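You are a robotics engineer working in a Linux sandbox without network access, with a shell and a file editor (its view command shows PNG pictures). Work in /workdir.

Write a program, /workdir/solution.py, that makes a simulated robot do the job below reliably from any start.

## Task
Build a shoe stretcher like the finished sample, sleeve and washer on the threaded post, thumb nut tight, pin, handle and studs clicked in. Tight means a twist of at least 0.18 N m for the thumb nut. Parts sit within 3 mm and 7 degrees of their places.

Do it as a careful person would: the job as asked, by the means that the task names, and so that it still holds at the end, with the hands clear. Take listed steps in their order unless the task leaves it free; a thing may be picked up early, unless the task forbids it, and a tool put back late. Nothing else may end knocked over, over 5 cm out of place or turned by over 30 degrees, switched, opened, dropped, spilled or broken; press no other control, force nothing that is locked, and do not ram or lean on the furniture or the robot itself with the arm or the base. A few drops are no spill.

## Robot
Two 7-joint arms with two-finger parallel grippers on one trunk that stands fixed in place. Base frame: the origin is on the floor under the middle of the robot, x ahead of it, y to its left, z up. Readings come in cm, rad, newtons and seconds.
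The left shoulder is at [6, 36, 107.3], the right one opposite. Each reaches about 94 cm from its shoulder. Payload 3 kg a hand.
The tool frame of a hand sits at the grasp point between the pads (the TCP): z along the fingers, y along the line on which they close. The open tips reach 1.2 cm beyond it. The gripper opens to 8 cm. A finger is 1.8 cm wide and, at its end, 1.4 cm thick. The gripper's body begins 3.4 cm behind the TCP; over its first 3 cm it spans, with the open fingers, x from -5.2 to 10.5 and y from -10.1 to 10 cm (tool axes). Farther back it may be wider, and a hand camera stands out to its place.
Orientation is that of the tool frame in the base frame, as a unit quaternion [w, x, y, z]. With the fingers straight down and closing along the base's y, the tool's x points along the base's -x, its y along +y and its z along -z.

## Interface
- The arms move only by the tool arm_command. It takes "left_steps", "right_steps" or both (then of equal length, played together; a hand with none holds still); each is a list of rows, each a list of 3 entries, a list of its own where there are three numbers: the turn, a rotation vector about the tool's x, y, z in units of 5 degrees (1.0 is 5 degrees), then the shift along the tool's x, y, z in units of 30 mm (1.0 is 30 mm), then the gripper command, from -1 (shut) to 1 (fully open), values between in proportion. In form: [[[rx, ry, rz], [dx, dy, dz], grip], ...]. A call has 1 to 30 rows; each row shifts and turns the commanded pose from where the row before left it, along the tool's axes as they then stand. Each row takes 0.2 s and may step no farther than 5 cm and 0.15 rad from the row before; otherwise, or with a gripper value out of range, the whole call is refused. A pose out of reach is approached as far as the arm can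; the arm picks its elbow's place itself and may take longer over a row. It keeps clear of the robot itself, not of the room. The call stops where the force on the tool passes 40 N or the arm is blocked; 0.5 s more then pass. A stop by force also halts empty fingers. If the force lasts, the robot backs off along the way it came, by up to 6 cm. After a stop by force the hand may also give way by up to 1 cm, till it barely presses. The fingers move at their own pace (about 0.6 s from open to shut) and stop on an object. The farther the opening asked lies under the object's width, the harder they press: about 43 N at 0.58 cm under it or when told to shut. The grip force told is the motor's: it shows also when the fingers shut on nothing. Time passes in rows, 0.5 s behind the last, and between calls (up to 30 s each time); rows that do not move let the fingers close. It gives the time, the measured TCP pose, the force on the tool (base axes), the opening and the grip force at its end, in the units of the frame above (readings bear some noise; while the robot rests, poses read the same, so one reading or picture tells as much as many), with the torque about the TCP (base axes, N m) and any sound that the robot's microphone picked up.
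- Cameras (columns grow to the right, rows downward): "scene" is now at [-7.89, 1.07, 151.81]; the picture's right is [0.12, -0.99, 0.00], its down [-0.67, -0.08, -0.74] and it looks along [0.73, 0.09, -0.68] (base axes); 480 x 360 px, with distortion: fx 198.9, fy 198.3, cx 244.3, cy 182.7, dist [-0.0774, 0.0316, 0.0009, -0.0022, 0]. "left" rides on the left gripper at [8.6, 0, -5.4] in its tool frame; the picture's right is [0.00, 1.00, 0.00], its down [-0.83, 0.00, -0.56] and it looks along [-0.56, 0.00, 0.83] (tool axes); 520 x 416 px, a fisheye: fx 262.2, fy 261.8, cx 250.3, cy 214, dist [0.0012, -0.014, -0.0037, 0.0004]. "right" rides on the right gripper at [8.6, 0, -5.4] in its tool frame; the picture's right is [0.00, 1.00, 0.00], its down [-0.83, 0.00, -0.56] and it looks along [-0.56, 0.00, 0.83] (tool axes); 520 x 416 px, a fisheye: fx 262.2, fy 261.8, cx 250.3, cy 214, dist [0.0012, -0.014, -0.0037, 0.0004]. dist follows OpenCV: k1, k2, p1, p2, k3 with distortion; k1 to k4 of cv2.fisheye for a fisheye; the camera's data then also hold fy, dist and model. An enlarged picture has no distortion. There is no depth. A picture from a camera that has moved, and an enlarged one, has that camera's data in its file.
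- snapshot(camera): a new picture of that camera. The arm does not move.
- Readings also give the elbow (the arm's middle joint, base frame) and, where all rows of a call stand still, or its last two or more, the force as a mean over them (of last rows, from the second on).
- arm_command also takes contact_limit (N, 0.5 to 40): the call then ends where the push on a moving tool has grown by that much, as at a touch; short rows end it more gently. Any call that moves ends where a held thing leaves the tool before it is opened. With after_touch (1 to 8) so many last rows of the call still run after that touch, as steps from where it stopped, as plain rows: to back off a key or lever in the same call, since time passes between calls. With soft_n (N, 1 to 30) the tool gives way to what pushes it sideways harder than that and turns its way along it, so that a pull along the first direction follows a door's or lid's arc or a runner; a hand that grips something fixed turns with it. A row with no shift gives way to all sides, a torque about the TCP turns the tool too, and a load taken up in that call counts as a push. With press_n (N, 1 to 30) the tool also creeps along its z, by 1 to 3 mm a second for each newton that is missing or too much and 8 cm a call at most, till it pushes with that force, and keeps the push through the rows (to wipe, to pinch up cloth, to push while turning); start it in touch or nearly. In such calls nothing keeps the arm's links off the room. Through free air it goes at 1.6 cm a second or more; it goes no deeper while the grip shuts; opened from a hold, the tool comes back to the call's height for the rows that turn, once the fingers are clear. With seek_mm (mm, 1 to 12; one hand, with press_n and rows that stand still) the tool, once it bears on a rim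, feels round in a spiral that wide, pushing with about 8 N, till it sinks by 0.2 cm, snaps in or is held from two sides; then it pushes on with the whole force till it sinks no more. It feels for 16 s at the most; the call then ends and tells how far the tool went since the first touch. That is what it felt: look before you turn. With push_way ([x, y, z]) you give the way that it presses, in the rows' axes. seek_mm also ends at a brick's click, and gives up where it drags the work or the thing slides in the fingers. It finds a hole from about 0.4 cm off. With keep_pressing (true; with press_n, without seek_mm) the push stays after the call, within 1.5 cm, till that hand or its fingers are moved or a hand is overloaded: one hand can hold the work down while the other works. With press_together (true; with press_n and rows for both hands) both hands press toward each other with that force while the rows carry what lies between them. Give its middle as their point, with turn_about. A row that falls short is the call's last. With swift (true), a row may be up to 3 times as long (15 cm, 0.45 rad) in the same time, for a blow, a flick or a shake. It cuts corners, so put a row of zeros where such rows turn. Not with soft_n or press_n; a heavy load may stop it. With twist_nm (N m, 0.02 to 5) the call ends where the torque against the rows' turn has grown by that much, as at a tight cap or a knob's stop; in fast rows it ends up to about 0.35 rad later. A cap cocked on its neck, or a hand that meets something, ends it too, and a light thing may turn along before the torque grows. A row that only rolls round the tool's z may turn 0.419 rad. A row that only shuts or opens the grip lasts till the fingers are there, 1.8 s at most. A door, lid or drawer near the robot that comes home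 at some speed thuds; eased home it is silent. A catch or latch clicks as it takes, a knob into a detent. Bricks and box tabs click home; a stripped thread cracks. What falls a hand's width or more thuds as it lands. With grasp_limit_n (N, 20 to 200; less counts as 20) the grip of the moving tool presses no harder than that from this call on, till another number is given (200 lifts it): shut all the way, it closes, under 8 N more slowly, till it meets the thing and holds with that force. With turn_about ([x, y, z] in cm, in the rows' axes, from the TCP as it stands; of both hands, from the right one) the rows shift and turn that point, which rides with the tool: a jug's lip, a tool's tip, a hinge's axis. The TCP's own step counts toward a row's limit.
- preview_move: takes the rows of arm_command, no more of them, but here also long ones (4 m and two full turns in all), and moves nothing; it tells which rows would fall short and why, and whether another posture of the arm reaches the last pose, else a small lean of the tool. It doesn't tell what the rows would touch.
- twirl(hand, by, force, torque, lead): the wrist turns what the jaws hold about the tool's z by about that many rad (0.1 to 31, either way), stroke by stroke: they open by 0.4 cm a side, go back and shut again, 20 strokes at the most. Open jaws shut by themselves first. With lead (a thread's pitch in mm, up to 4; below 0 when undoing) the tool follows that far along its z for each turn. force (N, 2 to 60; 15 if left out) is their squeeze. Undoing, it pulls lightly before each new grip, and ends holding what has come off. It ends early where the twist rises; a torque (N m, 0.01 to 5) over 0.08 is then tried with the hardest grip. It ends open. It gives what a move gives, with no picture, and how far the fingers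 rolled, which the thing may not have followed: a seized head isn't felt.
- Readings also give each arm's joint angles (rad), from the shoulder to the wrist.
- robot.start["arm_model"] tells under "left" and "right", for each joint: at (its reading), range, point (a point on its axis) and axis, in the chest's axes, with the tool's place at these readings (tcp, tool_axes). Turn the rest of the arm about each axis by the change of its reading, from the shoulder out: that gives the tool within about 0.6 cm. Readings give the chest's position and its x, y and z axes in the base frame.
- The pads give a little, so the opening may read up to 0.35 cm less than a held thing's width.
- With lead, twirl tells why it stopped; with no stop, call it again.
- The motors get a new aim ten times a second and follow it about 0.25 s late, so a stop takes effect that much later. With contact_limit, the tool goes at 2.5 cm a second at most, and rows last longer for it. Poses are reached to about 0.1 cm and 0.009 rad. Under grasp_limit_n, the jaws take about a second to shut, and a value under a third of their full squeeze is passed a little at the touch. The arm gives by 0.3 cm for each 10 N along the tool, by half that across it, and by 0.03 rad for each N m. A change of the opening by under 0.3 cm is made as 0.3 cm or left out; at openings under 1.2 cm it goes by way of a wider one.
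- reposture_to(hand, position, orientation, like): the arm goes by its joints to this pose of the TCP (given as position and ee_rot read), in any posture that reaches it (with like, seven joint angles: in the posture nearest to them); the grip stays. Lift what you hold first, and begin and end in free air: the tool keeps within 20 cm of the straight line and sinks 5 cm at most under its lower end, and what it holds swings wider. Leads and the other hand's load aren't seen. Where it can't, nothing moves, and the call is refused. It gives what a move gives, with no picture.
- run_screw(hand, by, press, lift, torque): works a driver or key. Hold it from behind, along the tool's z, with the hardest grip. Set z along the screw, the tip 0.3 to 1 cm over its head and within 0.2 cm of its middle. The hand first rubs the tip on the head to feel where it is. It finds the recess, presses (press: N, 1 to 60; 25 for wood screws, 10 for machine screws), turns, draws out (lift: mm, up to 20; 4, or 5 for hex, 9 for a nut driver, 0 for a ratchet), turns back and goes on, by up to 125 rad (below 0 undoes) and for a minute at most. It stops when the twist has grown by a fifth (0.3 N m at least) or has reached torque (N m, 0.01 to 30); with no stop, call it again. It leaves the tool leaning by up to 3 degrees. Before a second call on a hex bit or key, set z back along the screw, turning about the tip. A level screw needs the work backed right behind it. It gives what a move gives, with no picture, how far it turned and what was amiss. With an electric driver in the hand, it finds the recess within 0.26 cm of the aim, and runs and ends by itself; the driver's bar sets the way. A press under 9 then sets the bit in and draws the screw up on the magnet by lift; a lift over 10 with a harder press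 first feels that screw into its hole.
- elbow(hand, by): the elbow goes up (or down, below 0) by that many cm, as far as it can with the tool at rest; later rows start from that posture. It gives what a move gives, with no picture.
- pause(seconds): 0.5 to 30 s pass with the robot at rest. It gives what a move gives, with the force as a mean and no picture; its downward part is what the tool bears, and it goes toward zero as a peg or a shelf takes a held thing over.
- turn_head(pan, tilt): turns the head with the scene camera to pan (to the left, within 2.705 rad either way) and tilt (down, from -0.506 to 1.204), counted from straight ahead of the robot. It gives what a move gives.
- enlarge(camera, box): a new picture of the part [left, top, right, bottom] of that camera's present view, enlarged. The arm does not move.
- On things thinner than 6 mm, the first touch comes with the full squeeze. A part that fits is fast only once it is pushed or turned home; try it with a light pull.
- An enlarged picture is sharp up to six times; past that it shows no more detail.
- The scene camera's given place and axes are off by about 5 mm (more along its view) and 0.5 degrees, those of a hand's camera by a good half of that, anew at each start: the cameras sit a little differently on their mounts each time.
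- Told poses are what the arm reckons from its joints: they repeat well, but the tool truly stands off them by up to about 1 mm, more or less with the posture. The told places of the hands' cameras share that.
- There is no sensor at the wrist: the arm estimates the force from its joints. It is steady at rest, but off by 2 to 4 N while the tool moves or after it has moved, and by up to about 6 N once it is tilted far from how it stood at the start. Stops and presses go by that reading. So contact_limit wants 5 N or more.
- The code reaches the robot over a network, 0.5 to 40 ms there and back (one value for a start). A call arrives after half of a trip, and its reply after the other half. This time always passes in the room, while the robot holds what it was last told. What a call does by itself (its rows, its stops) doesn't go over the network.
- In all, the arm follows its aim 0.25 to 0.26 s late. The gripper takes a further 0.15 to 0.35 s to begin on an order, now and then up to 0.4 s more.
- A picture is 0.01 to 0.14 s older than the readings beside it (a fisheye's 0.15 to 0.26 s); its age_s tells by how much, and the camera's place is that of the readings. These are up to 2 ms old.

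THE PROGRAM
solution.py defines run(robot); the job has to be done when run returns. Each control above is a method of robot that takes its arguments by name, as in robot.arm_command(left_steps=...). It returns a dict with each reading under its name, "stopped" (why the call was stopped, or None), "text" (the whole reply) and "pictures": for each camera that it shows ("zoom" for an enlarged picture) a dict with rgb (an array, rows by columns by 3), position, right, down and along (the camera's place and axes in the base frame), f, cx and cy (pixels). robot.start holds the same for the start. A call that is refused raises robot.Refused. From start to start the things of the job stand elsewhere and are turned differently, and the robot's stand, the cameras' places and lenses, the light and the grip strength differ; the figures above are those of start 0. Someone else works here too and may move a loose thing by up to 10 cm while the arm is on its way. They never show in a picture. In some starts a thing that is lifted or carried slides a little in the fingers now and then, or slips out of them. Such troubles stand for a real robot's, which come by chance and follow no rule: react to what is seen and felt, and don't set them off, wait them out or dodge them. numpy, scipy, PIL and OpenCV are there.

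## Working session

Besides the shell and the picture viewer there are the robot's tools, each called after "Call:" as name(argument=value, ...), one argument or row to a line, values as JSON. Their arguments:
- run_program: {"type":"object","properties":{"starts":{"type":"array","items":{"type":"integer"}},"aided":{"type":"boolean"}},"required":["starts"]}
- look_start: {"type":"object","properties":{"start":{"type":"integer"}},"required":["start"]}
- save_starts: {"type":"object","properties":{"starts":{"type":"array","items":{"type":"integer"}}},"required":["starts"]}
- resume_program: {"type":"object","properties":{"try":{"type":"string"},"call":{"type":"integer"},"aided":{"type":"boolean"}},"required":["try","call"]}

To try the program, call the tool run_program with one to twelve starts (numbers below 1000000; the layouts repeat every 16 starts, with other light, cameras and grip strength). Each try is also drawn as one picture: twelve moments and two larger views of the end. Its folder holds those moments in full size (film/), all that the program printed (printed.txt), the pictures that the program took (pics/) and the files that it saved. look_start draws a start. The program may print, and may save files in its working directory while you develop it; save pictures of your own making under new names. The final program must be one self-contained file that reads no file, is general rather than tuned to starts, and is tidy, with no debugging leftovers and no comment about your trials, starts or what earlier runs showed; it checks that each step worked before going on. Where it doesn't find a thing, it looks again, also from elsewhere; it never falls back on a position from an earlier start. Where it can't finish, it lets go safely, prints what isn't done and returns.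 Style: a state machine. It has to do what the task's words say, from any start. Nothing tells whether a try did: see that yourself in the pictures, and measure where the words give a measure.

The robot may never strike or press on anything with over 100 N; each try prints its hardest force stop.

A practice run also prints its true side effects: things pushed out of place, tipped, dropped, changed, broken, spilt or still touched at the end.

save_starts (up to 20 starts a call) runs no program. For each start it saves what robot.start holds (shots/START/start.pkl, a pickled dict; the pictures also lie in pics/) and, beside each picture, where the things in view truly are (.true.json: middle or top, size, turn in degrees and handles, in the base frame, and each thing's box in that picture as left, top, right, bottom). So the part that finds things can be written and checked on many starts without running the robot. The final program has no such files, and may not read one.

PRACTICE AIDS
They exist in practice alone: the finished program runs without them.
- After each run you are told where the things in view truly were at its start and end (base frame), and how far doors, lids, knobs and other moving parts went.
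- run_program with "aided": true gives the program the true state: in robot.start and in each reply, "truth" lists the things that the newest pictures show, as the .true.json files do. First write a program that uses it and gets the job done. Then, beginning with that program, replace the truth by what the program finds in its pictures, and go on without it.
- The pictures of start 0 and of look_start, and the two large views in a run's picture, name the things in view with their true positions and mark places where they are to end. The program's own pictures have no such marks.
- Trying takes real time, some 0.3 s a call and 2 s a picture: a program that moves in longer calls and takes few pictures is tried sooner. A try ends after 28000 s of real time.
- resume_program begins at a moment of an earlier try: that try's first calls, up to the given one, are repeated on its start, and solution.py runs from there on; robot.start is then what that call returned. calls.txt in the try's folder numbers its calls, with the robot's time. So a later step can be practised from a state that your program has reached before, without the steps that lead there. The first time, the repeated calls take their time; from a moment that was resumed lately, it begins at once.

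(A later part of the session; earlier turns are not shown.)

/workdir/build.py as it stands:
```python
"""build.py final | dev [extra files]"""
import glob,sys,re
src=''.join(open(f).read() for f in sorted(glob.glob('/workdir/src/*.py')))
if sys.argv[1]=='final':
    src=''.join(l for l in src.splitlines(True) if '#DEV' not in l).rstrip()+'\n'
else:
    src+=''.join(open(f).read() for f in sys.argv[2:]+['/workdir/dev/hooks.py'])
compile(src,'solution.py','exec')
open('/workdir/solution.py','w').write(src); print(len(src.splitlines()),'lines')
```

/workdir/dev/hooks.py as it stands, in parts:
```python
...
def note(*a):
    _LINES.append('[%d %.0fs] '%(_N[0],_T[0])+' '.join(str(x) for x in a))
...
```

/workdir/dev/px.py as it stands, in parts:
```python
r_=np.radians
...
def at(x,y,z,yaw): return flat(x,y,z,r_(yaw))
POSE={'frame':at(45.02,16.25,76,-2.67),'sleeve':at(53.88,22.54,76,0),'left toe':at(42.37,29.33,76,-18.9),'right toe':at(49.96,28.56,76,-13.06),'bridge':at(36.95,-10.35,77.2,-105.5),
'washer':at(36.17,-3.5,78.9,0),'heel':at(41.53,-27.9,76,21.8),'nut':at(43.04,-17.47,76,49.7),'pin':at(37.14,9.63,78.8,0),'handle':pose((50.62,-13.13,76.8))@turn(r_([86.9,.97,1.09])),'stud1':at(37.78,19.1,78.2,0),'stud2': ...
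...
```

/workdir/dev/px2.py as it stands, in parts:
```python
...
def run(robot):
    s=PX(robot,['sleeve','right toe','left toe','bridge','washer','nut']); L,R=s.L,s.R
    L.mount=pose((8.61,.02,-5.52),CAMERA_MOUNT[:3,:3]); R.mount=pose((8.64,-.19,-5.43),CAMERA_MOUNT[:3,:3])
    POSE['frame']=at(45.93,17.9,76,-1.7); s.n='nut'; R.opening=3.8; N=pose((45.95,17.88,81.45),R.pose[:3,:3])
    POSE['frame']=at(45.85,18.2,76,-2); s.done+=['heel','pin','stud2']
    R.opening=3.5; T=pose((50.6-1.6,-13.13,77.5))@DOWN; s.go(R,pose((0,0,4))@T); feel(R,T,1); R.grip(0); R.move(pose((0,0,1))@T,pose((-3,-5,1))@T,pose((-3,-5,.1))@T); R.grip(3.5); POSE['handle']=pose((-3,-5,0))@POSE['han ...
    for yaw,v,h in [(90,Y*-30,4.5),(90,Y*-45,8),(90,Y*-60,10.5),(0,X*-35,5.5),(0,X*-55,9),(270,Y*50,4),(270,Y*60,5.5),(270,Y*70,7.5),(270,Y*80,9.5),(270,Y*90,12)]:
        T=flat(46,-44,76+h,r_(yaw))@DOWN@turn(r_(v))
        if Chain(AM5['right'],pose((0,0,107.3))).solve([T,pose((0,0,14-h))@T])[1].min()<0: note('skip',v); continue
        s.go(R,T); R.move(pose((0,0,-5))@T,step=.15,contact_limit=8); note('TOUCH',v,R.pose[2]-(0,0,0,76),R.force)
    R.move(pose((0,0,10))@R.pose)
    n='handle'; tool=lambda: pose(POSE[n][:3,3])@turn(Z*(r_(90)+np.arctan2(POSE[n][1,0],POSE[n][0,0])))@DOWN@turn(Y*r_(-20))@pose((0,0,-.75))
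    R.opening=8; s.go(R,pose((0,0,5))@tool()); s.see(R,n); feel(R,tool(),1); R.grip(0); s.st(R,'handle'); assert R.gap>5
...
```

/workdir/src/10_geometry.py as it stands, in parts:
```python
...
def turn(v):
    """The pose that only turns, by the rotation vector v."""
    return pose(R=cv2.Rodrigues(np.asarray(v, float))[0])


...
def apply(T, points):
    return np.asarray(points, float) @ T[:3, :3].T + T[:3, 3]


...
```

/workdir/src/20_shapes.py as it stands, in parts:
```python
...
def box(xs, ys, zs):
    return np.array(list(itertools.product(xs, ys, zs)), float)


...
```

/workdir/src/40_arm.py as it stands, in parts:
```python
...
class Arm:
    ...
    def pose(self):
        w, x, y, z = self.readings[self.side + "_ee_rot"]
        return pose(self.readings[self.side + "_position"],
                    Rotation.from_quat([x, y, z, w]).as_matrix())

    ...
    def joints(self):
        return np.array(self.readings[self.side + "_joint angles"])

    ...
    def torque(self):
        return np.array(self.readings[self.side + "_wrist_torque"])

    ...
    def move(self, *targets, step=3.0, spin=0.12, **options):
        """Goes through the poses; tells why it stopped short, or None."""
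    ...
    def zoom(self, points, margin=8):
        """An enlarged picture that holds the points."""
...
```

```bash
cd /workdir/runs/018_start5 && sed 's/; the commanded pose .*//' notes.txt | grep -v "lifted\|before\| err \|as was asked" | cut -c1-200
```

```text
[3 479s] go [ 0.33  0.11  0.16  2.44 -0.03  0.6   0.51] [ 0.35  0.33  0.12  2.43 -0.1   0.39  0.56]
[10 491s] go [-0.24  0.01 -0.12  2.55  0.65  0.89 -2.42] [-0.06  0.29 -0.25  2.5   0.9   0.76 -2.67]
[11 496s] TOUCH [ -0. -30.  -0.] [-0.5  -0.   -0.87  1.48] [ 1.5 -0.3  1.8]
[14 500s] go [-0.33  0.11 -0.13  2.46  0.79  1.14 -2.59] [-0.14  0.28 -0.3   2.43  0.91  1.09 -2.73]
[16 508s] TOUCH [ -0. -45.  -0.] [-0.7  -0.   -0.72  3.13] [0.3 1.1 2.4]
[19 512s] go [-0.43  0.24 -0.12  2.36  0.88  1.39 -2.7 ] [-0.24  0.35 -0.3   2.34  0.94  1.4  -2.78]
[21 520s] TOUCH [ -0. -60.  -0.] [-0.86 -0.   -0.51  5.78] [ 0.4 -0.4  2.6]
[24 526s] go [-0.27  0.04 -0.12  2.52  0.7   0.97 -0.91] [-0.09  0.28 -0.27  2.48  0.91  0.86 -1.13]
[25 531s] TOUCH [-35.  -0.  -0.] [-0.    0.57 -0.82  2.8 ] [ 1.3 -0.4  2.7]
[28 535s] go [-0.39  0.2  -0.13  2.39  0.85  1.31 -1.09] [-0.2   0.34 -0.31  2.37  0.95  1.28 -1.21]
[29 540s] TOUCH [-55.  -0.  -0.] [-0.    0.81 -0.58  5.62] [-1.3 -1.4  6.3]
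[32 546s] go [-0.35  0.15 -0.14  2.43  0.82  1.22  0.51] [-0.13  0.44 -0.33  2.36  1.01  1.16  0.29]
[33 551s] TOUCH [ 0. 50.  0.] [ 0.76  0.   -0.65  1.41] [-0.1  0.   2.6]
[36 555s] go [-0.41  0.25 -0.14  2.36  0.88  1.39  0.44] [-0.2   0.49 -0.33  2.29  1.01  1.37  0.27]
[37 561s] TOUCH [ 0. 60.  0.] [ 0.86 -0.   -0.5   2.2 ] [-0.2 -0.9  4.8]
[40 565s] go [-0.48  0.34 -0.12  2.29  0.92  1.55  0.39] [-0.27  0.53 -0.31  2.24  1.01  1.56  0.25]
[42 572s] TOUCH [ 0. 70.  0.] [ 0.93  0.   -0.36  3.2 ] [-0.1  0.6  4.7]
[45 577s] go [-0.54  0.45 -0.09  2.23  0.95  1.7   0.36] [-0.35  0.58 -0.28  2.18  1.02  1.74  0.26]
[47 585s] TOUCH [ 0. 80.  0.] [ 0.99  0.   -0.17  4.61] [ 0.5 -0.9  3.8]
[50 589s] go [-0.61  0.55 -0.05  2.16  0.97  1.85  0.33] [-0.39  0.63 -0.27  2.13  1.04  1.92  0.26]
[52 596s] TOUCH [ 0. 90.  0.] [1.   0.   0.   6.88] [1.1 0.  3.3]
[56 606s] go [ 0.24  0.01  0.12  2.59  0.69  0.53 -1.83] [ 0.15  0.24  0.24  2.55  0.85  0.35 -2.01]
[58 606s] see handle sup 0.92 [ 0.08 -0.07 -0.08] [ 0.3 -2.   0.2]
[60 611s] handle p [ 47.64 -18.28  77.49] F [ 1.3 -1.5  0.3] Tq [0.16 0.08 0.14] gap 6.32 37.1
[62 612s] inhand handle sup 0.94 seen 0.72 change [-0.06  0.09  0.01] [0.4 0.  0.5]
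[65 618s] go [-0.07  0.08 -0.02  2.54  1.11  1.02  0.62] [-0.23  0.2   0.15  2.52  1.15  0.95  0.53]
[68 625s] go [0.3  0.22 0.18 2.48 1.86 0.96 0.44] [0.19 0.4  0.27 2.43 1.9  0.94 0.29]
[69 625s] inhand handle sup 0.99 seen 0.72 change [ 0.04 -0.01 -0.02] [-0.4  0.8 -0.4]
[70 625s] frame sup 0.83 seen 0.26 [46.   18.15 76.01] [-0.1 -0.2 -2.5]
[76 630s] in [ 0.03 -0.06  0.19] [-0.   0.   0.2] p [45.14 -0.08 81.31] F [0.9 0.4 3.5] Tq [-0.45  0.06  0.17] gap 6.32 36.9
[79 630s] truth [([45.6, 11.3, 78.4], -2.0, 0), ([45.1, 0.6, 79.3], 178.0, 1)]
[84 632s] truth [([45.6, 11.3, 78.4], -2.0, 0), ([45.1, 0.6, 79.2], 178.0, 0)]
[87 640s] go [ 0.52  0.23  0.23  2.27 -0.09  0.65  0.85] [ 0.6   0.3   0.15  2.27 -0.09  0.58  0.85]
[88 640s] see handle sup 0.99 [ 0.1  -0.09 -0.13] [ 0.  -0.3  0.3]
[91 646s] press 8 p [45.28  0.65 81.51] F [-0.3 -1.7  8.1] Tq [ 0.19  0.05 -0.02] gap 1.46 37.3
[92 646s] truth [([45.6, 11.3, 78.4], -2.0, 1), ([45.2, 0.7, 79.1], 177.0, 0)]
[93 648s] press 14 p [45.34  0.64 81.43] F [-0.1 -3.1 13.3] Tq [ 0.29 -0.11  0.02] gap 1.46 37.3
[94 648s] truth [([45.6, 11.3, 78.4], -2.0, 1), ([45.2, 0.7, 79.1], 178.0, 1)]
[95 650s]   > arm_command heard: snap
[95 650s] press 20 p [45.34  0.7  81.3 ] F [-1.  -4.4 22.2] Tq [0.07 0.   0.02] gap 1.46 36.8
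[96 650s] truth [([45.6, 11.4, 78.4], -2.0, 1), ([45.3, 0.8, 78.9], 177.0, 1)]
[97 652s] press 26 p [45.44  0.77 80.67] F [ 0.8 -4.5 24. ] Tq [0.14 0.15 0.16] gap 1.46 36.8
[98 652s] truth [([45.6, 11.5, 78.4], -2.0, 1), ([45.4, 0.8, 78.9], 178.0, 1)]
[102 656s] frame sup 0.91 seen 0.28 [46.02 18.33 75.89] [-0.2  0.2 -2.6]
[102 656s] truth [([45.6, 11.4, 78.4], -2.0, 0), ([45.2, 0.8, 79.1], 177.0, 0)]
[105 662s] go [-0.47 -0.48 -0.2   2.63 -0.11  0.99 -0.59] [-0.52 -0.47 -0.15  2.63 -0.09  0.98 -0.61]
[108 666s] go [ 0.73  0.58  0.23  1.71 -0.17  0.86  1.03] [ 0.77  0.65  0.18  1.72 -0.15  0.77  1.02]
[109 666s] frame sup 0.72 seen 0.51 [45.93 18.41 75.9 ] [-0.1  0.3 -1.9]
[113 673s] twist p [46.07 18.49 81.04] F [-2.5 -6.7 23.1] Tq [0.   0.12 0.13] gap 2.54 36.8
[114 674s] twist p [46.08 18.5  81.02] F [-3.9 -7.5 24.7] Tq [ 0.08 -0.13  0.24] gap 2.54 37.2
[115 674s] nut sup 1.00 [0.01 0.11 3.74] [-0.1  0.  19.7]
[115 674s] truth [([45.7, 11.6, 78.4], -2.0, 0), ([46.0, 18.5, 80.4], 108.0, 0)]
[116 675s] twist p [46.08 18.51 81.02] F [-2.5 -7.8 24.3] Tq [0.13 0.11 0.26] gap 2.54 37.7
[117 676s] twist p [46.09 18.52 81.02] F [-0.9 -7.9 24.8] Tq [-0.04  0.25  0.18] gap 2.54 37.0
[118 676s] nut sup 0.99 [0.02 0.15 3.74] [-0.1  0.  13.9]
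[118 676s] truth [([45.7, 11.6, 78.4], -2.0, 0), ([46.0, 18.6, 80.4], 102.0, 0)]
[119 678s] twist p [46.09 18.53 81.02] F [-2.  -8.1 25.7] Tq [-0.05  0.07  0.31] gap 2.54 37.5
[120 679s] twist p [46.1  18.54 81.02] F [-1.7 -7.8 25.4] Tq [0.04 0.12 0.06] gap 2.54 36.8
[121 679s] nut sup 0.98 [0.04 0.17 3.73] [-0.1  0.   7.5]
[121 679s] truth [([45.7, 11.6, 78.4], -2.0, 0), ([46.0, 18.6, 80.4], 96.0, 0)]
[122 680s] twist p [46.12 18.56 81.  ] F [-1.4 -6.7 22.5] Tq [0.01 0.23 0.31] gap 2.54 36.8
[123 681s] twist p [46.13 18.59 81.  ] F [-2.3 -5.5 22.5] Tq [0.03 0.11 0.16] gap 2.54 36.9
[124 681s] nut sup 0.98 [0.08 0.23 3.72] [-0.1  0.  31.4]
[124 681s] truth [([45.7, 11.7, 78.4], -3.0, 0), ([46.0, 18.6, 80.4], 90.0, 0)]
[125 683s] twist p [46.13 18.59 81.  ] F [-3.  -5.5 25. ] Tq [-0.08  0.09  0.23] gap 2.54 36.7
[126 684s] twist p [46.14 18.6  81.  ] F [-2.  -6.1 25.3] Tq [-0.07  0.15  0.2 ] gap 2.54 37.3
[127 684s] nut sup 0.95 [0.1  0.25 3.72] [-0.1 -0.  -4.2]
[127 684s] truth [([45.7, 11.7, 78.4], -3.0, 0), ([46.1, 18.6, 80.4], 84.0, 0)]
[128 685s] twist p [46.14 18.6  81.  ] F [-2.6 -4.9 22.5] Tq [-0.04  0.03  0.39] gap 2.54 37.1
[129 686s] twist p [46.15 18.61 80.99] F [-4.2 -6.8 24.7] Tq [ 0.11 -0.09  0.29] gap 2.54 37.2
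[130 686s] nut sup 0.96 [0.13 0.26 3.7 ] [-0.1 -0.  19.8]
[130 686s] truth [([45.7, 11.7, 78.4], -3.0, 0), ([46.1, 18.6, 80.4], 78.0, 0)]
[131 688s] twist p [46.15 18.61 80.99] F [ 0.2 -6.8 23.3] Tq [0.27 0.13 0.39] gap 2.54 37.4
[132 689s] twist p [46.16 18.63 81.  ] F [-1.2 -7.  26.2] Tq [0.11 0.15 0.25] gap 2.54 37.0
[133 689s] nut sup 0.96 [0.15 0.27 3.72] [-0.2 -0.  12.3]
[133 689s] truth [([45.7, 11.7, 78.4], -3.0, 0), ([46.1, 18.7, 80.4], 73.0, 0)]
[133 689s] real 219 s, cpu 6 s
```

```bash
cd /workdir
python3 - <<'E'
s=open('dev/px2.py').read()
a=s.index("    POSE['frame']=at(45.85")
s=s[:a]+'''    POSE['frame']=at(46.1,18.65,76,-3); s.n='nut'; R.opening=0
    for i in range(12):
        q=[]
        for k in range(6): R.move(R.pose@turn(Z*r_(3)),spin=.06,press_n=25); q.append(R.torque[2])
        R.zoom(apply(POSE['frame'],box((-3,3),(-5,3),(0,6)))); note(np.array(q),round(np.mean(q),2),[(t['yaw']) for n,t in robot.truth.items() if n in('thumb nut','stretcher frame')])
        if robot.truth['stretcher frame']['yaw']<-10: break
    for i in range(12):
        q=[]
        for k in range(4): R.move(R.pose@turn(Z*r_(-6)),spin=.06,press_n=25); q.append(R.torque[2])
        R.zoom(apply(POSE['frame'],box((-3,3),(-5,3),(0,6)))); note(np.array(q),round(np.mean(q),2),[(t['yaw']) for n,t in robot.truth.items() if n in('thumb nut','stretcher frame')])
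        if robot.truth['stretcher frame']['yaw']>10 or R.joints[6]<-3.2: break
'''
open('dev/px3.py','w').write(s)
E
python3 build.py dev dev/px.py dev/am5.py dev/px3.py
```

```text
798 lines
```

Call:
resume_program(
  try="018_start5",
  call=493,
  aided=true,
)

```text
start 5: the program ran to its end; ended at 778 s after 138 calls; force stops 2, the hardest at 40 N; side effects: none; picture: runs/019_start5/film.png
truly, at the start (base frame, cm): stretcher frame middle [44.6, 9.3, 78.4], turned -3.0 degrees; spreader sleeve middle [53.8, 22.5, 77.3], turned -74.0 degrees; left toe half middle [41.9, 33.8, 77.4], turned -19.0 degrees; right toe half middle [52.6, 32.1, 77.4], turned -13.0 degrees; bridge plate middle [36.9, -10.4, 77.4], turned -105.0 degrees; washer middle [36.1, -3.5, 79.0], turned -94.0 degrees; stretcher heel middle [41.5, -28.0, 78.0], turned 22.0 degrees; thumb nut middle [43.0, -17.5, 76.7], turned 50.0 degrees; lock pin middle [37.1, 9.7, 78.0], turned -94.0 degrees; stretcher handle middle [50.6, -11.5, 76.7], turned 1.0 degrees; pressure stud middle [37.8, 19.1, 78.4], turned -94.0 degrees; pressure stud middle [37.4, 14.4, 78.4], turned -94.0 degrees; rest block middle [36.9, -10.4, 76.6], turned -105.0 degrees; shoe box lid middle [75.1, -14.9, 99.8], turned -90.0 degrees; empty size 38 shoe box middle [75.1, -14.9, 98.3], turned -90.0 degrees; finished sample stretcher middle [61.0, 25.0, 78.8], turned 0.0 degrees
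truly, at the end (base frame, cm): stretcher frame middle [51.0, 8.2, 78.4], turned -8.0 degrees; spreader sleeve middle [51.9, 15.0, 77.6], turned -78.0 degrees; left toe half middle [50.8, 19.4, 77.7], turned -8.0 degrees; right toe half middle [54.3, 18.9, 77.7], turned -8.0 degrees; bridge plate middle [52.0, 15.1, 79.3], turned 173.0 degrees; stretcher heel middle [50.2, 2.6, 78.0], turned -8.0 degrees; thumb nut middle [52.0, 15.0, 80.4], turned 106.0 degrees; lock pin middle [50.2, 2.7, 79.2], turned -91.0 degrees; stretcher handle middle [54.6, -0.6, 76.7], turned -108.0 degrees; pressure stud middle [40.7, 2.8, 78.4], turned -69.0 degrees; pressure stud middle [50.9, 19.5, 79.3], turned -89.0 degrees; sample sign middle [62.0, 2.5, 77.7], turned -90.0 degrees; finished sample stretcher middle [61.0, 25.0, 78.8], turned 0.0 degrees; peg block middle [44.3, -8.0, 77.4], turned -71.0 degrees; inspection card middle [73.0, 15.0, 76.1], turned -86.0 degrees; rest block middle [38.2, -13.9, 76.6], turned -105.0 degrees
truly, parts that move: stapler arm turns from 0 (shut) to 9 (open) degrees: -0 at the start, -0 to -0 on the way, -0 at the end
[138 778s] real 226 s, cpu 2 s
```

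```bash
cd /workdir/runs/019_start5 && sed 's/; the commanded pose .*//' notes.txt | cut -c1-200
```

```text
[8 689s] [0.2  0.02 0.05 0.04 0.08 0.06] 0.08 [-4.0, 110.0]
[15 693s] [0.13 0.09 0.04 0.2  0.16 0.1 ] 0.12 [-4.0, 110.0]
[21 698s]   > arm_command stops so far: 1, the hardest at 40 N | stopped in row 1 (right hand): the force on the tool passed its limit at 40 N (the readings are from after the stop)
[22 698s] [0.25 0.06 0.16 0.13 0.   0.16] 0.13 [-4.0, 110.0]
[23 699s]   > arm_command stops so far: 1, the hardest at 40 N
[24 700s]   > arm_command stops so far: 1, the hardest at 40 N
[25 700s]   > arm_command stops so far: 1, the hardest at 40 N
[26 701s]   > arm_command stops so far: 1, the hardest at 40 N
[27 702s]   > arm_command stops so far: 1, the hardest at 40 N
[28 702s]   > arm_command stops so far: 1, the hardest at 40 N
[29 702s] [0.04 0.04 0.01 0.06 0.08 0.01] 0.04 [-7.0, 107.0]
[30 703s]   > arm_command right hand out of reach, approached as far as the arm can: row 1 (row 1: joint 2, 7 at its end (1 is at the shoulder); short by 0.0 cm and 0.017 rad) | stops so far: 1, the h
[31 704s]   > arm_command right hand out of reach, approached as far as the arm can: row 1 (row 1: joint 2, 7 at its end (1 is at the shoulder); short by 0.0 cm and 0.052 rad) | stops so far: 1, the h
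[32 705s]   > arm_command right hand out of reach, approached as far as the arm can: row 1 (row 1: joint 2, 7 at its end (1 is at the shoulder); short by 0.0 cm and 0.052 rad) | stops so far: 1, the h
[33 705s]   > arm_command right hand out of reach, approached as far as the arm can: row 1 (row 1: joint 2, 7 at its end (1 is at the shoulder); short by 0.0 cm and 0.052 rad) | stops so far: 1, the h
[34 706s]   > arm_command right hand out of reach, approached as far as the arm can: row 1 (row 1: joint 2, 7 at its end (1 is at the shoulder); short by 0.0 cm and 0.052 rad) | stops so far: 1, the h
[35 707s]   > arm_command right hand out of reach, approached as far as the arm can: row 1 (row 1: joint 2, 7 at its end (1 is at the shoulder); short by 0.0 cm and 0.052 rad) | stops so far: 1, the h
[36 707s] [ 0.05 -0.19 -0.16 -0.35 -0.24 -0.18] -0.18 [-8.0, 106.0]
[37 708s]   > arm_command right hand out of reach, approached as far as the arm can: row 1 (row 1: joint 2, 7 at its end (1 is at the shoulder); short by 0.0 cm and 0.052 rad) | stops so far: 1, the h
[38 708s]   > arm_command right hand out of reach, approached as far as the arm can: row 1 (row 1: joint 2, 7 at its end (1 is at the shoulder); short by 0.0 cm and 0.052 rad) | stops so far: 1, the h
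[39 709s]   > arm_command right hand out of reach, approached as far as the arm can: row 1 (row 1: joint 2, 7 at its end (1 is at the shoulder); short by 0.0 cm and 0.052 rad) | stops so far: 1, the h
[40 710s]   > arm_command right hand out of reach, approached as far as the arm can: row 1 (row 1: joint 2, 7 at its end (1 is at the shoulder); short by 0.0 cm and 0.052 rad) | stops so far: 1, the h
[41 710s]   > arm_command right hand out of reach, approached as far as the arm can: row 1 (row 1: joint 2, 7 at its end (1 is at the shoulder); short by 0.0 cm and 0.052 rad) | stops so far: 1, the h
[42 711s]   > arm_command right hand out of reach, approached as far as the arm can: row 1 (row 1: joint 2, 7 at its end (1 is at the shoulder); short by 0.0 cm and 0.052 rad) | stops so far: 1, the h
[43 711s] [-0.2  -0.22 -0.21 -0.13 -0.22 -0.35] -0.22 [-8.0, 106.0]
[44 712s]   > arm_command right hand out of reach, approached as far as the arm can: row 1 (row 1: joint 2, 7 at its end (1 is at the shoulder); short by 0.0 cm and 0.052 rad) | stops so far: 1, the h
[45 713s]   > arm_command right hand out of reach, approached as far as the arm can: row 1 (row 1: joint 2, 7 at its end (1 is at the shoulder); short by 0.0 cm and 0.052 rad) | stops so far: 1, the h
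[46 713s]   > arm_command right hand out of reach, approached as far as the arm can: row 1 (row 1: joint 2, 7 at its end (1 is at the shoulder); short by 0.0 cm and 0.052 rad) | stops so far: 1, the h
[47 714s]   > arm_command right hand out of reach, approached as far as the arm can: row 1 (row 1: joint 2, 7 at its end (1 is at the shoulder); short by 0.0 cm and 0.052 rad) | stops so far: 1, the h
[48 715s]   > arm_command right hand out of reach, approached as far as the arm can: row 1 (row 1: joint 2, 7 at its end (1 is at the shoulder); short by 0.0 cm and 0.052 rad) | stops so far: 1, the h
[49 716s]   > arm_command right hand out of reach, approached as far as the arm can: row 1 (row 1: joint 2, 7 at its end (1 is at the shoulder); short by 0.0 cm and 0.052 rad) | stops so far: 1, the h
[50 716s] [-0.27 -0.14 -0.18 -0.21 -0.17 -0.26] -0.2 [-9.0, 105.0]
[51 716s]   > arm_command right hand out of reach, approached as far as the arm can: row 1 (row 1: joint 2, 7 at its end (1 is at the shoulder); short by 0.0 cm and 0.052 rad) | stops so far: 1, the h
[52 717s]   > arm_command right hand out of reach, approached as far as the arm can: row 1 (row 1: joint 2, 7 at its end (1 is at the shoulder); short by 0.0 cm and 0.052 rad) | stops so far: 1, the h
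[53 718s]   > arm_command right hand out of reach, approached as far as the arm can: row 1 (row 1: joint 2, 7 at its end (1 is at the shoulder); short by 0.0 cm and 0.052 rad) | stops so far: 1, the h
[54 718s]   > arm_command right hand out of reach, approached as far as the arm can: row 1 (row 1: joint 2, 7 at its end (1 is at the shoulder); short by 0.0 cm and 0.052 rad) | stops so far: 1, the h
[55 719s]   > arm_command right hand out of reach, approached as far as the arm can: row 1 (row 1: joint 2, 7 at its end (1 is at the shoulder); short by 0.0 cm and 0.052 rad) | stops so far: 1, the h
[56 720s]   > arm_command right hand out of reach, approached as far as the arm can: row 1 (row 1: joint 2, 7 at its end (1 is at the shoulder); short by 0.0 cm and 0.052 rad) | stops so far: 1, the h
[57 720s] [-0.12 -0.3  -0.23  0.11 -0.39 -0.17] -0.18 [-9.0, 105.0]
[58 721s]   > arm_command right hand out of reach, approached as far as the arm can: row 1 (row 1: joint 2, 7 at its end (1 is at the shoulder); short by 0.0 cm and 0.052 rad) | stops so far: 1, the h
[59 721s]   > arm_command right hand out of reach, approached as far as the arm can: row 1 (row 1: joint 2, 7 at its end (1 is at the shoulder); short by 0.0 cm and 0.052 rad) | stops so far: 1, the h
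[60 722s]   > arm_command right hand out of reach, approached as far as the arm can: row 1 (row 1: joint 2, 7 at its end (1 is at the shoulder); short by 0.0 cm and 0.052 rad) | stops so far: 1, the h
[61 723s]   > arm_command right hand out of reach, approached as far as the arm can: row 1 (row 1: joint 2, 7 at its end (1 is at the shoulder); short by 0.0 cm and 0.052 rad) | stops so far: 1, the h
[62 724s]   > arm_command right hand out of reach, approached as far as the arm can: row 1 (row 1: joint 2, 7 at its end (1 is at the shoulder); short by 0.0 cm and 0.052 rad) | stops so far: 1, the h
[63 724s]   > arm_command right hand out of reach, approached as far as the arm can: row 1 (row 1: joint 2, 7 at its end (1 is at the shoulder); short by 0.0 cm and 0.052 rad) | stops so far: 1, the h
[64 724s] [-0.33 -0.31 -0.08 -0.31 -0.29 -0.05] -0.23 [-10.0, 104.0]
[65 725s]   > arm_command right hand out of reach, approached as far as the arm can: row 1 (row 1: joint 2, 7 at its end (1 is at the shoulder); short by 0.0 cm and 0.052 rad) | stops so far: 1, the h
[66 726s]   > arm_command right hand out of reach, approached as far as the arm can: row 1 (row 1: joint 2, 7 at its end (1 is at the shoulder); short by 0.0 cm and 0.052 rad) | stops so far: 1, the h
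[67 726s]   > arm_command right hand out of reach, approached as far as the arm can: row 1 (row 1: joint 2, 7 at its end (1 is at the shoulder); short by 0.0 cm and 0.052 rad) | stops so far: 1, the h
[68 727s]   > arm_command right hand out of reach, approached as far as the arm can: row 1 (row 1: joint 2, 7 at its end (1 is at the shoulder); short by 0.0 cm and 0.052 rad) | stops so far: 1, the h
[69 728s]   > arm_command right hand out of reach, approached as far as the arm can: row 1 (row 1: joint 2, 7 at its end (1 is at the shoulder); short by 0.0 cm and 0.052 rad) | stops so far: 1, the h
[70 729s]   > arm_command right hand out of reach, approached as far as the arm can: row 1 (row 1: joint 2, 7 at its end (1 is at the shoulder); short by 0.0 cm and 0.052 rad) | stops so far: 1, the h
[71 729s] [-0.24 -0.22 -0.21 -0.08 -0.29 -0.26] -0.22 [-10.0, 104.0]
[72 729s]   > arm_command right hand out of reach, approached as far as the arm can: row 1 (row 1: joint 2, 7 at its end (1 is at the shoulder); short by 0.0 cm and 0.052 rad) | stops so far: 1, the h
[73 730s]   > arm_command right hand out of reach, approached as far as the arm can: row 1 (row 1: joint 2, 7 at its end (1 is at the shoulder); short by 0.0 cm and 0.052 rad) | stops so far: 1, the h
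[74 731s]   > arm_command right hand out of reach, approached as far as the arm can: row 1 (row 1: joint 2, 7 at its end (1 is at the shoulder); short by 0.0 cm and 0.052 rad) | stops so far: 1, the h
[75 732s]   > arm_command right hand out of reach, approached as far as the arm can: row 1 (row 1: joint 2, 7 at its end (1 is at the shoulder); short by 0.0 cm and 0.052 rad) | stops so far: 1, the h
[76 732s]   > arm_command right hand out of reach, approached as far as the arm can: row 1 (row 1: joint 2, 7 at its end (1 is at the shoulder); short by 0.0 cm and 0.052 rad) | stops so far: 1, the h
[77 733s]   > arm_command right hand out of reach, approached as far as the arm can: row 1 (row 1: joint 2, 7 at its end (1 is at the shoulder); short by 0.0 cm and 0.052 rad) | stops so far: 1, the h
[78 733s] [-0.08 -0.15 -0.18 -0.19 -0.13 -0.19] -0.15 [-11.0, 103.0]
[79 734s]   > arm_command stops so far: 1, the hardest at 40 N
[80 735s]   > arm_command stops so far: 1, the hardest at 40 N
[81 736s]   > arm_command stops so far: 1, the hardest at 40 N
[82 737s]   > arm_command stops so far: 1, the hardest at 40 N
[83 737s] [-0.26 -0.22 -0.36 -0.4 ] -0.31 [-8.0, 106.0]
[84 738s]   > arm_command stops so far: 1, the hardest at 40 N
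[85 739s]   > arm_command stops so far: 1, the hardest at 40 N
[86 740s]   > arm_command stops so far: 1, the hardest at 40 N
[87 740s]   > arm_command stops so far: 1, the hardest at 40 N
[88 740s] [-0.13 -0.05  0.01 -0.3 ] -0.12 [-7.0, 107.0]
[89 742s]   > arm_command stops so far: 1, the hardest at 40 N
[90 742s]   > arm_command stops so far: 1, the hardest at 40 N
[91 743s]   > arm_command stops so far: 1, the hardest at 40 N
[92 744s]   > arm_command stops so far: 1, the hardest at 40 N
[93 744s] [-0.16  0.02 -0.13 -0.06] -0.08 [-6.0, 108.0]
[94 745s]   > arm_command stops so far: 1, the hardest at 40 N
[95 746s]   > arm_command stops so far: 1, the hardest at 40 N
[96 747s]   > arm_command stops so far: 1, the hardest at 40 N
[97 748s]   > arm_command stops so far: 1, the hardest at 40 N
[98 748s] [-0.11  0.04 -0.11 -0.23] -0.1 [-7.0, 107.0]
[99 749s]   > arm_command stops so far: 1, the hardest at 40 N
[100 750s]   > arm_command stops so far: 1, the hardest at 40 N
[101 751s]   > arm_command stops so far: 1, the hardest at 40 N
[102 752s]   > arm_command stops so far: 1, the hardest at 40 N
[103 752s] [ 0.07  0.07 -0.01  0.  ] 0.03 [-7.0, 107.0]
[104 753s]   > arm_command stops so far: 1, the hardest at 40 N
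[105 754s]   > arm_command stops so far: 1, the hardest at 40 N
[106 754s]   > arm_command stops so far: 1, the hardest at 40 N
[107 756s]   > arm_command stops so far: 2, the hardest at 40 N | stopped in row 2 (right hand): the force on the tool passed its limit at 40 N (the readings are from after the stop)
[108 756s] [-0.17 -0.26 -0.43 -0.03] -0.22 [-6.0, 108.0]
[109 757s]   > arm_command stops so far: 2, the hardest at 40 N
[110 758s]   > arm_command stops so far: 2, the hardest at 40 N
[111 758s]   > arm_command stops so far: 2, the hardest at 40 N
[112 759s]   > arm_command stops so far: 2, the hardest at 40 N
[113 759s] [ 0.04  0.08  0.02 -0.03] 0.03 [-7.0, 107.0]
[114 760s]   > arm_command stops so far: 2, the hardest at 40 N
[115 761s]   > arm_command stops so far: 2, the hardest at 40 N
[116 762s]   > arm_command stops so far: 2, the hardest at 40 N
[117 763s]   > arm_command stops so far: 2, the hardest at 40 N
[118 763s] [-0.05 -0.08 -0.3  -0.07] -0.12 [-7.0, 107.0]
[119 764s]   > arm_command stops so far: 2, the hardest at 40 N
[120 765s]   > arm_command stops so far: 2, the hardest at 40 N
[121 766s]   > arm_command stops so far: 2, the hardest at 40 N
[122 767s]   > arm_command stops so far: 2, the hardest at 40 N
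[123 767s] [-0.17 -0.09 -0.1  -0.29] -0.16 [-8.0, 106.0]
[124 768s]   > arm_command stops so far: 2, the hardest at 40 N
[125 769s]   > arm_command stops so far: 2, the hardest at 40 N
[126 770s]   > arm_command stops so far: 2, the hardest at 40 N
[127 770s]   > arm_command stops so far: 2, the hardest at 40 N
[128 770s] [-0.32 -0.21 -0.26 -0.24] -0.26 [-8.0, 106.0]
[129 772s]   > arm_command stops so far: 2, the hardest at 40 N
[130 772s]   > arm_command stops so far: 2, the hardest at 40 N
[131 773s]   > arm_command stops so far: 2, the hardest at 40 N
[132 774s]   > arm_command stops so far: 2, the hardest at 40 N
[133 774s] [-0.3  -0.1  -0.14 -0.22] -0.19 [-8.0, 106.0]
[134 775s]   > arm_command stops so far: 2, the hardest at 40 N
[135 776s]   > arm_command stops so far: 2, the hardest at 40 N
[136 777s]   > arm_command stops so far: 2, the hardest at 40 N
[137 778s]   > arm_command stops so far: 2, the hardest at 40 N
[138 778s] [-0.17 -0.28 -0.13 -0.09] -0.17 [-8.0, 106.0]
[138 778s] real 226 s, cpu 2 s
```

```bash
cd /workdir
python3 - <<'E'
import pickle,json,glob,numpy as np,cv2
for i in range(16):
    T=[]
    for f in glob.glob('shots/%d/**/*.true.json'%i,recursive=True):
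        d=json.load(open(f)); T+=d if isinstance(d,list) else d.get('things',d)
    S=[np.array(t['centre']) for t in T if 'finished' in t['name']]+[np.array(t['centre'])-(1,-22.5,0) for t in T if 'sign' in t['name']]
    B=[t for t in T if 'shoe box' in t['name'] and t['tilt']<5]
    if S and B: print(i,'%.1f %.1f'%(min(t['centre'][0]-14.5 for t in B)-S[0][0],max(t['centre'][1]+9.5 for t in B)-S[0][1]),end=' | ')
v=pickle.load(open('runs/008_start9/views.pkl','rb')); print(type(v),[ (k if isinstance(k,str) else k.get('name')) for k in v])
x=v[0] if isinstance(v,list) else list(v.values())[0]; print(list(x))
ims=[]
for s in (0,2,4,9):
    v=pickle.load(open('runs/008_start%d/views.pkl'%s,'rb')); it=v.items() if isinstance(v,dict) else [(a['name'],a) for a in v]
    ims.append(np.vstack([(p['rgb'] if p['rgb'].ndim==3 else cv2.imdecode(p['rgb'],1))[...,::-1] for k,p in it if k.startswith('s_')][:2]))
cv2.imwrite('pics/m.png',np.hstack(ims))
E
```

```text
2 -0.4 -30.4 | 5 -0.4 -30.4 | 7 -0.4 -30.4 | 12 -0.4 -30.4 | 13 -0.4 -30.5 | 14 -0.4 -30.5 | 15 -0.4 -30.4 | <class 'dict'> ['s_left', 'z_left_0', 'z_left_1', 's_right', 'z_right_0', 'z_right_1', 'f_left_1_0', 'f_left_1_1', 'f_right_1_0', 'f_right_1_1', 'f_left_-0.7_0', 'f_right_-0.7_0']
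['position', 'right', 'down', 'along', 'f', 'cx', 'cy', 'fy', 'dist', 'model', 'age_s', 'rgb', 'hand', 'tcp', 'gap', 'q']
```

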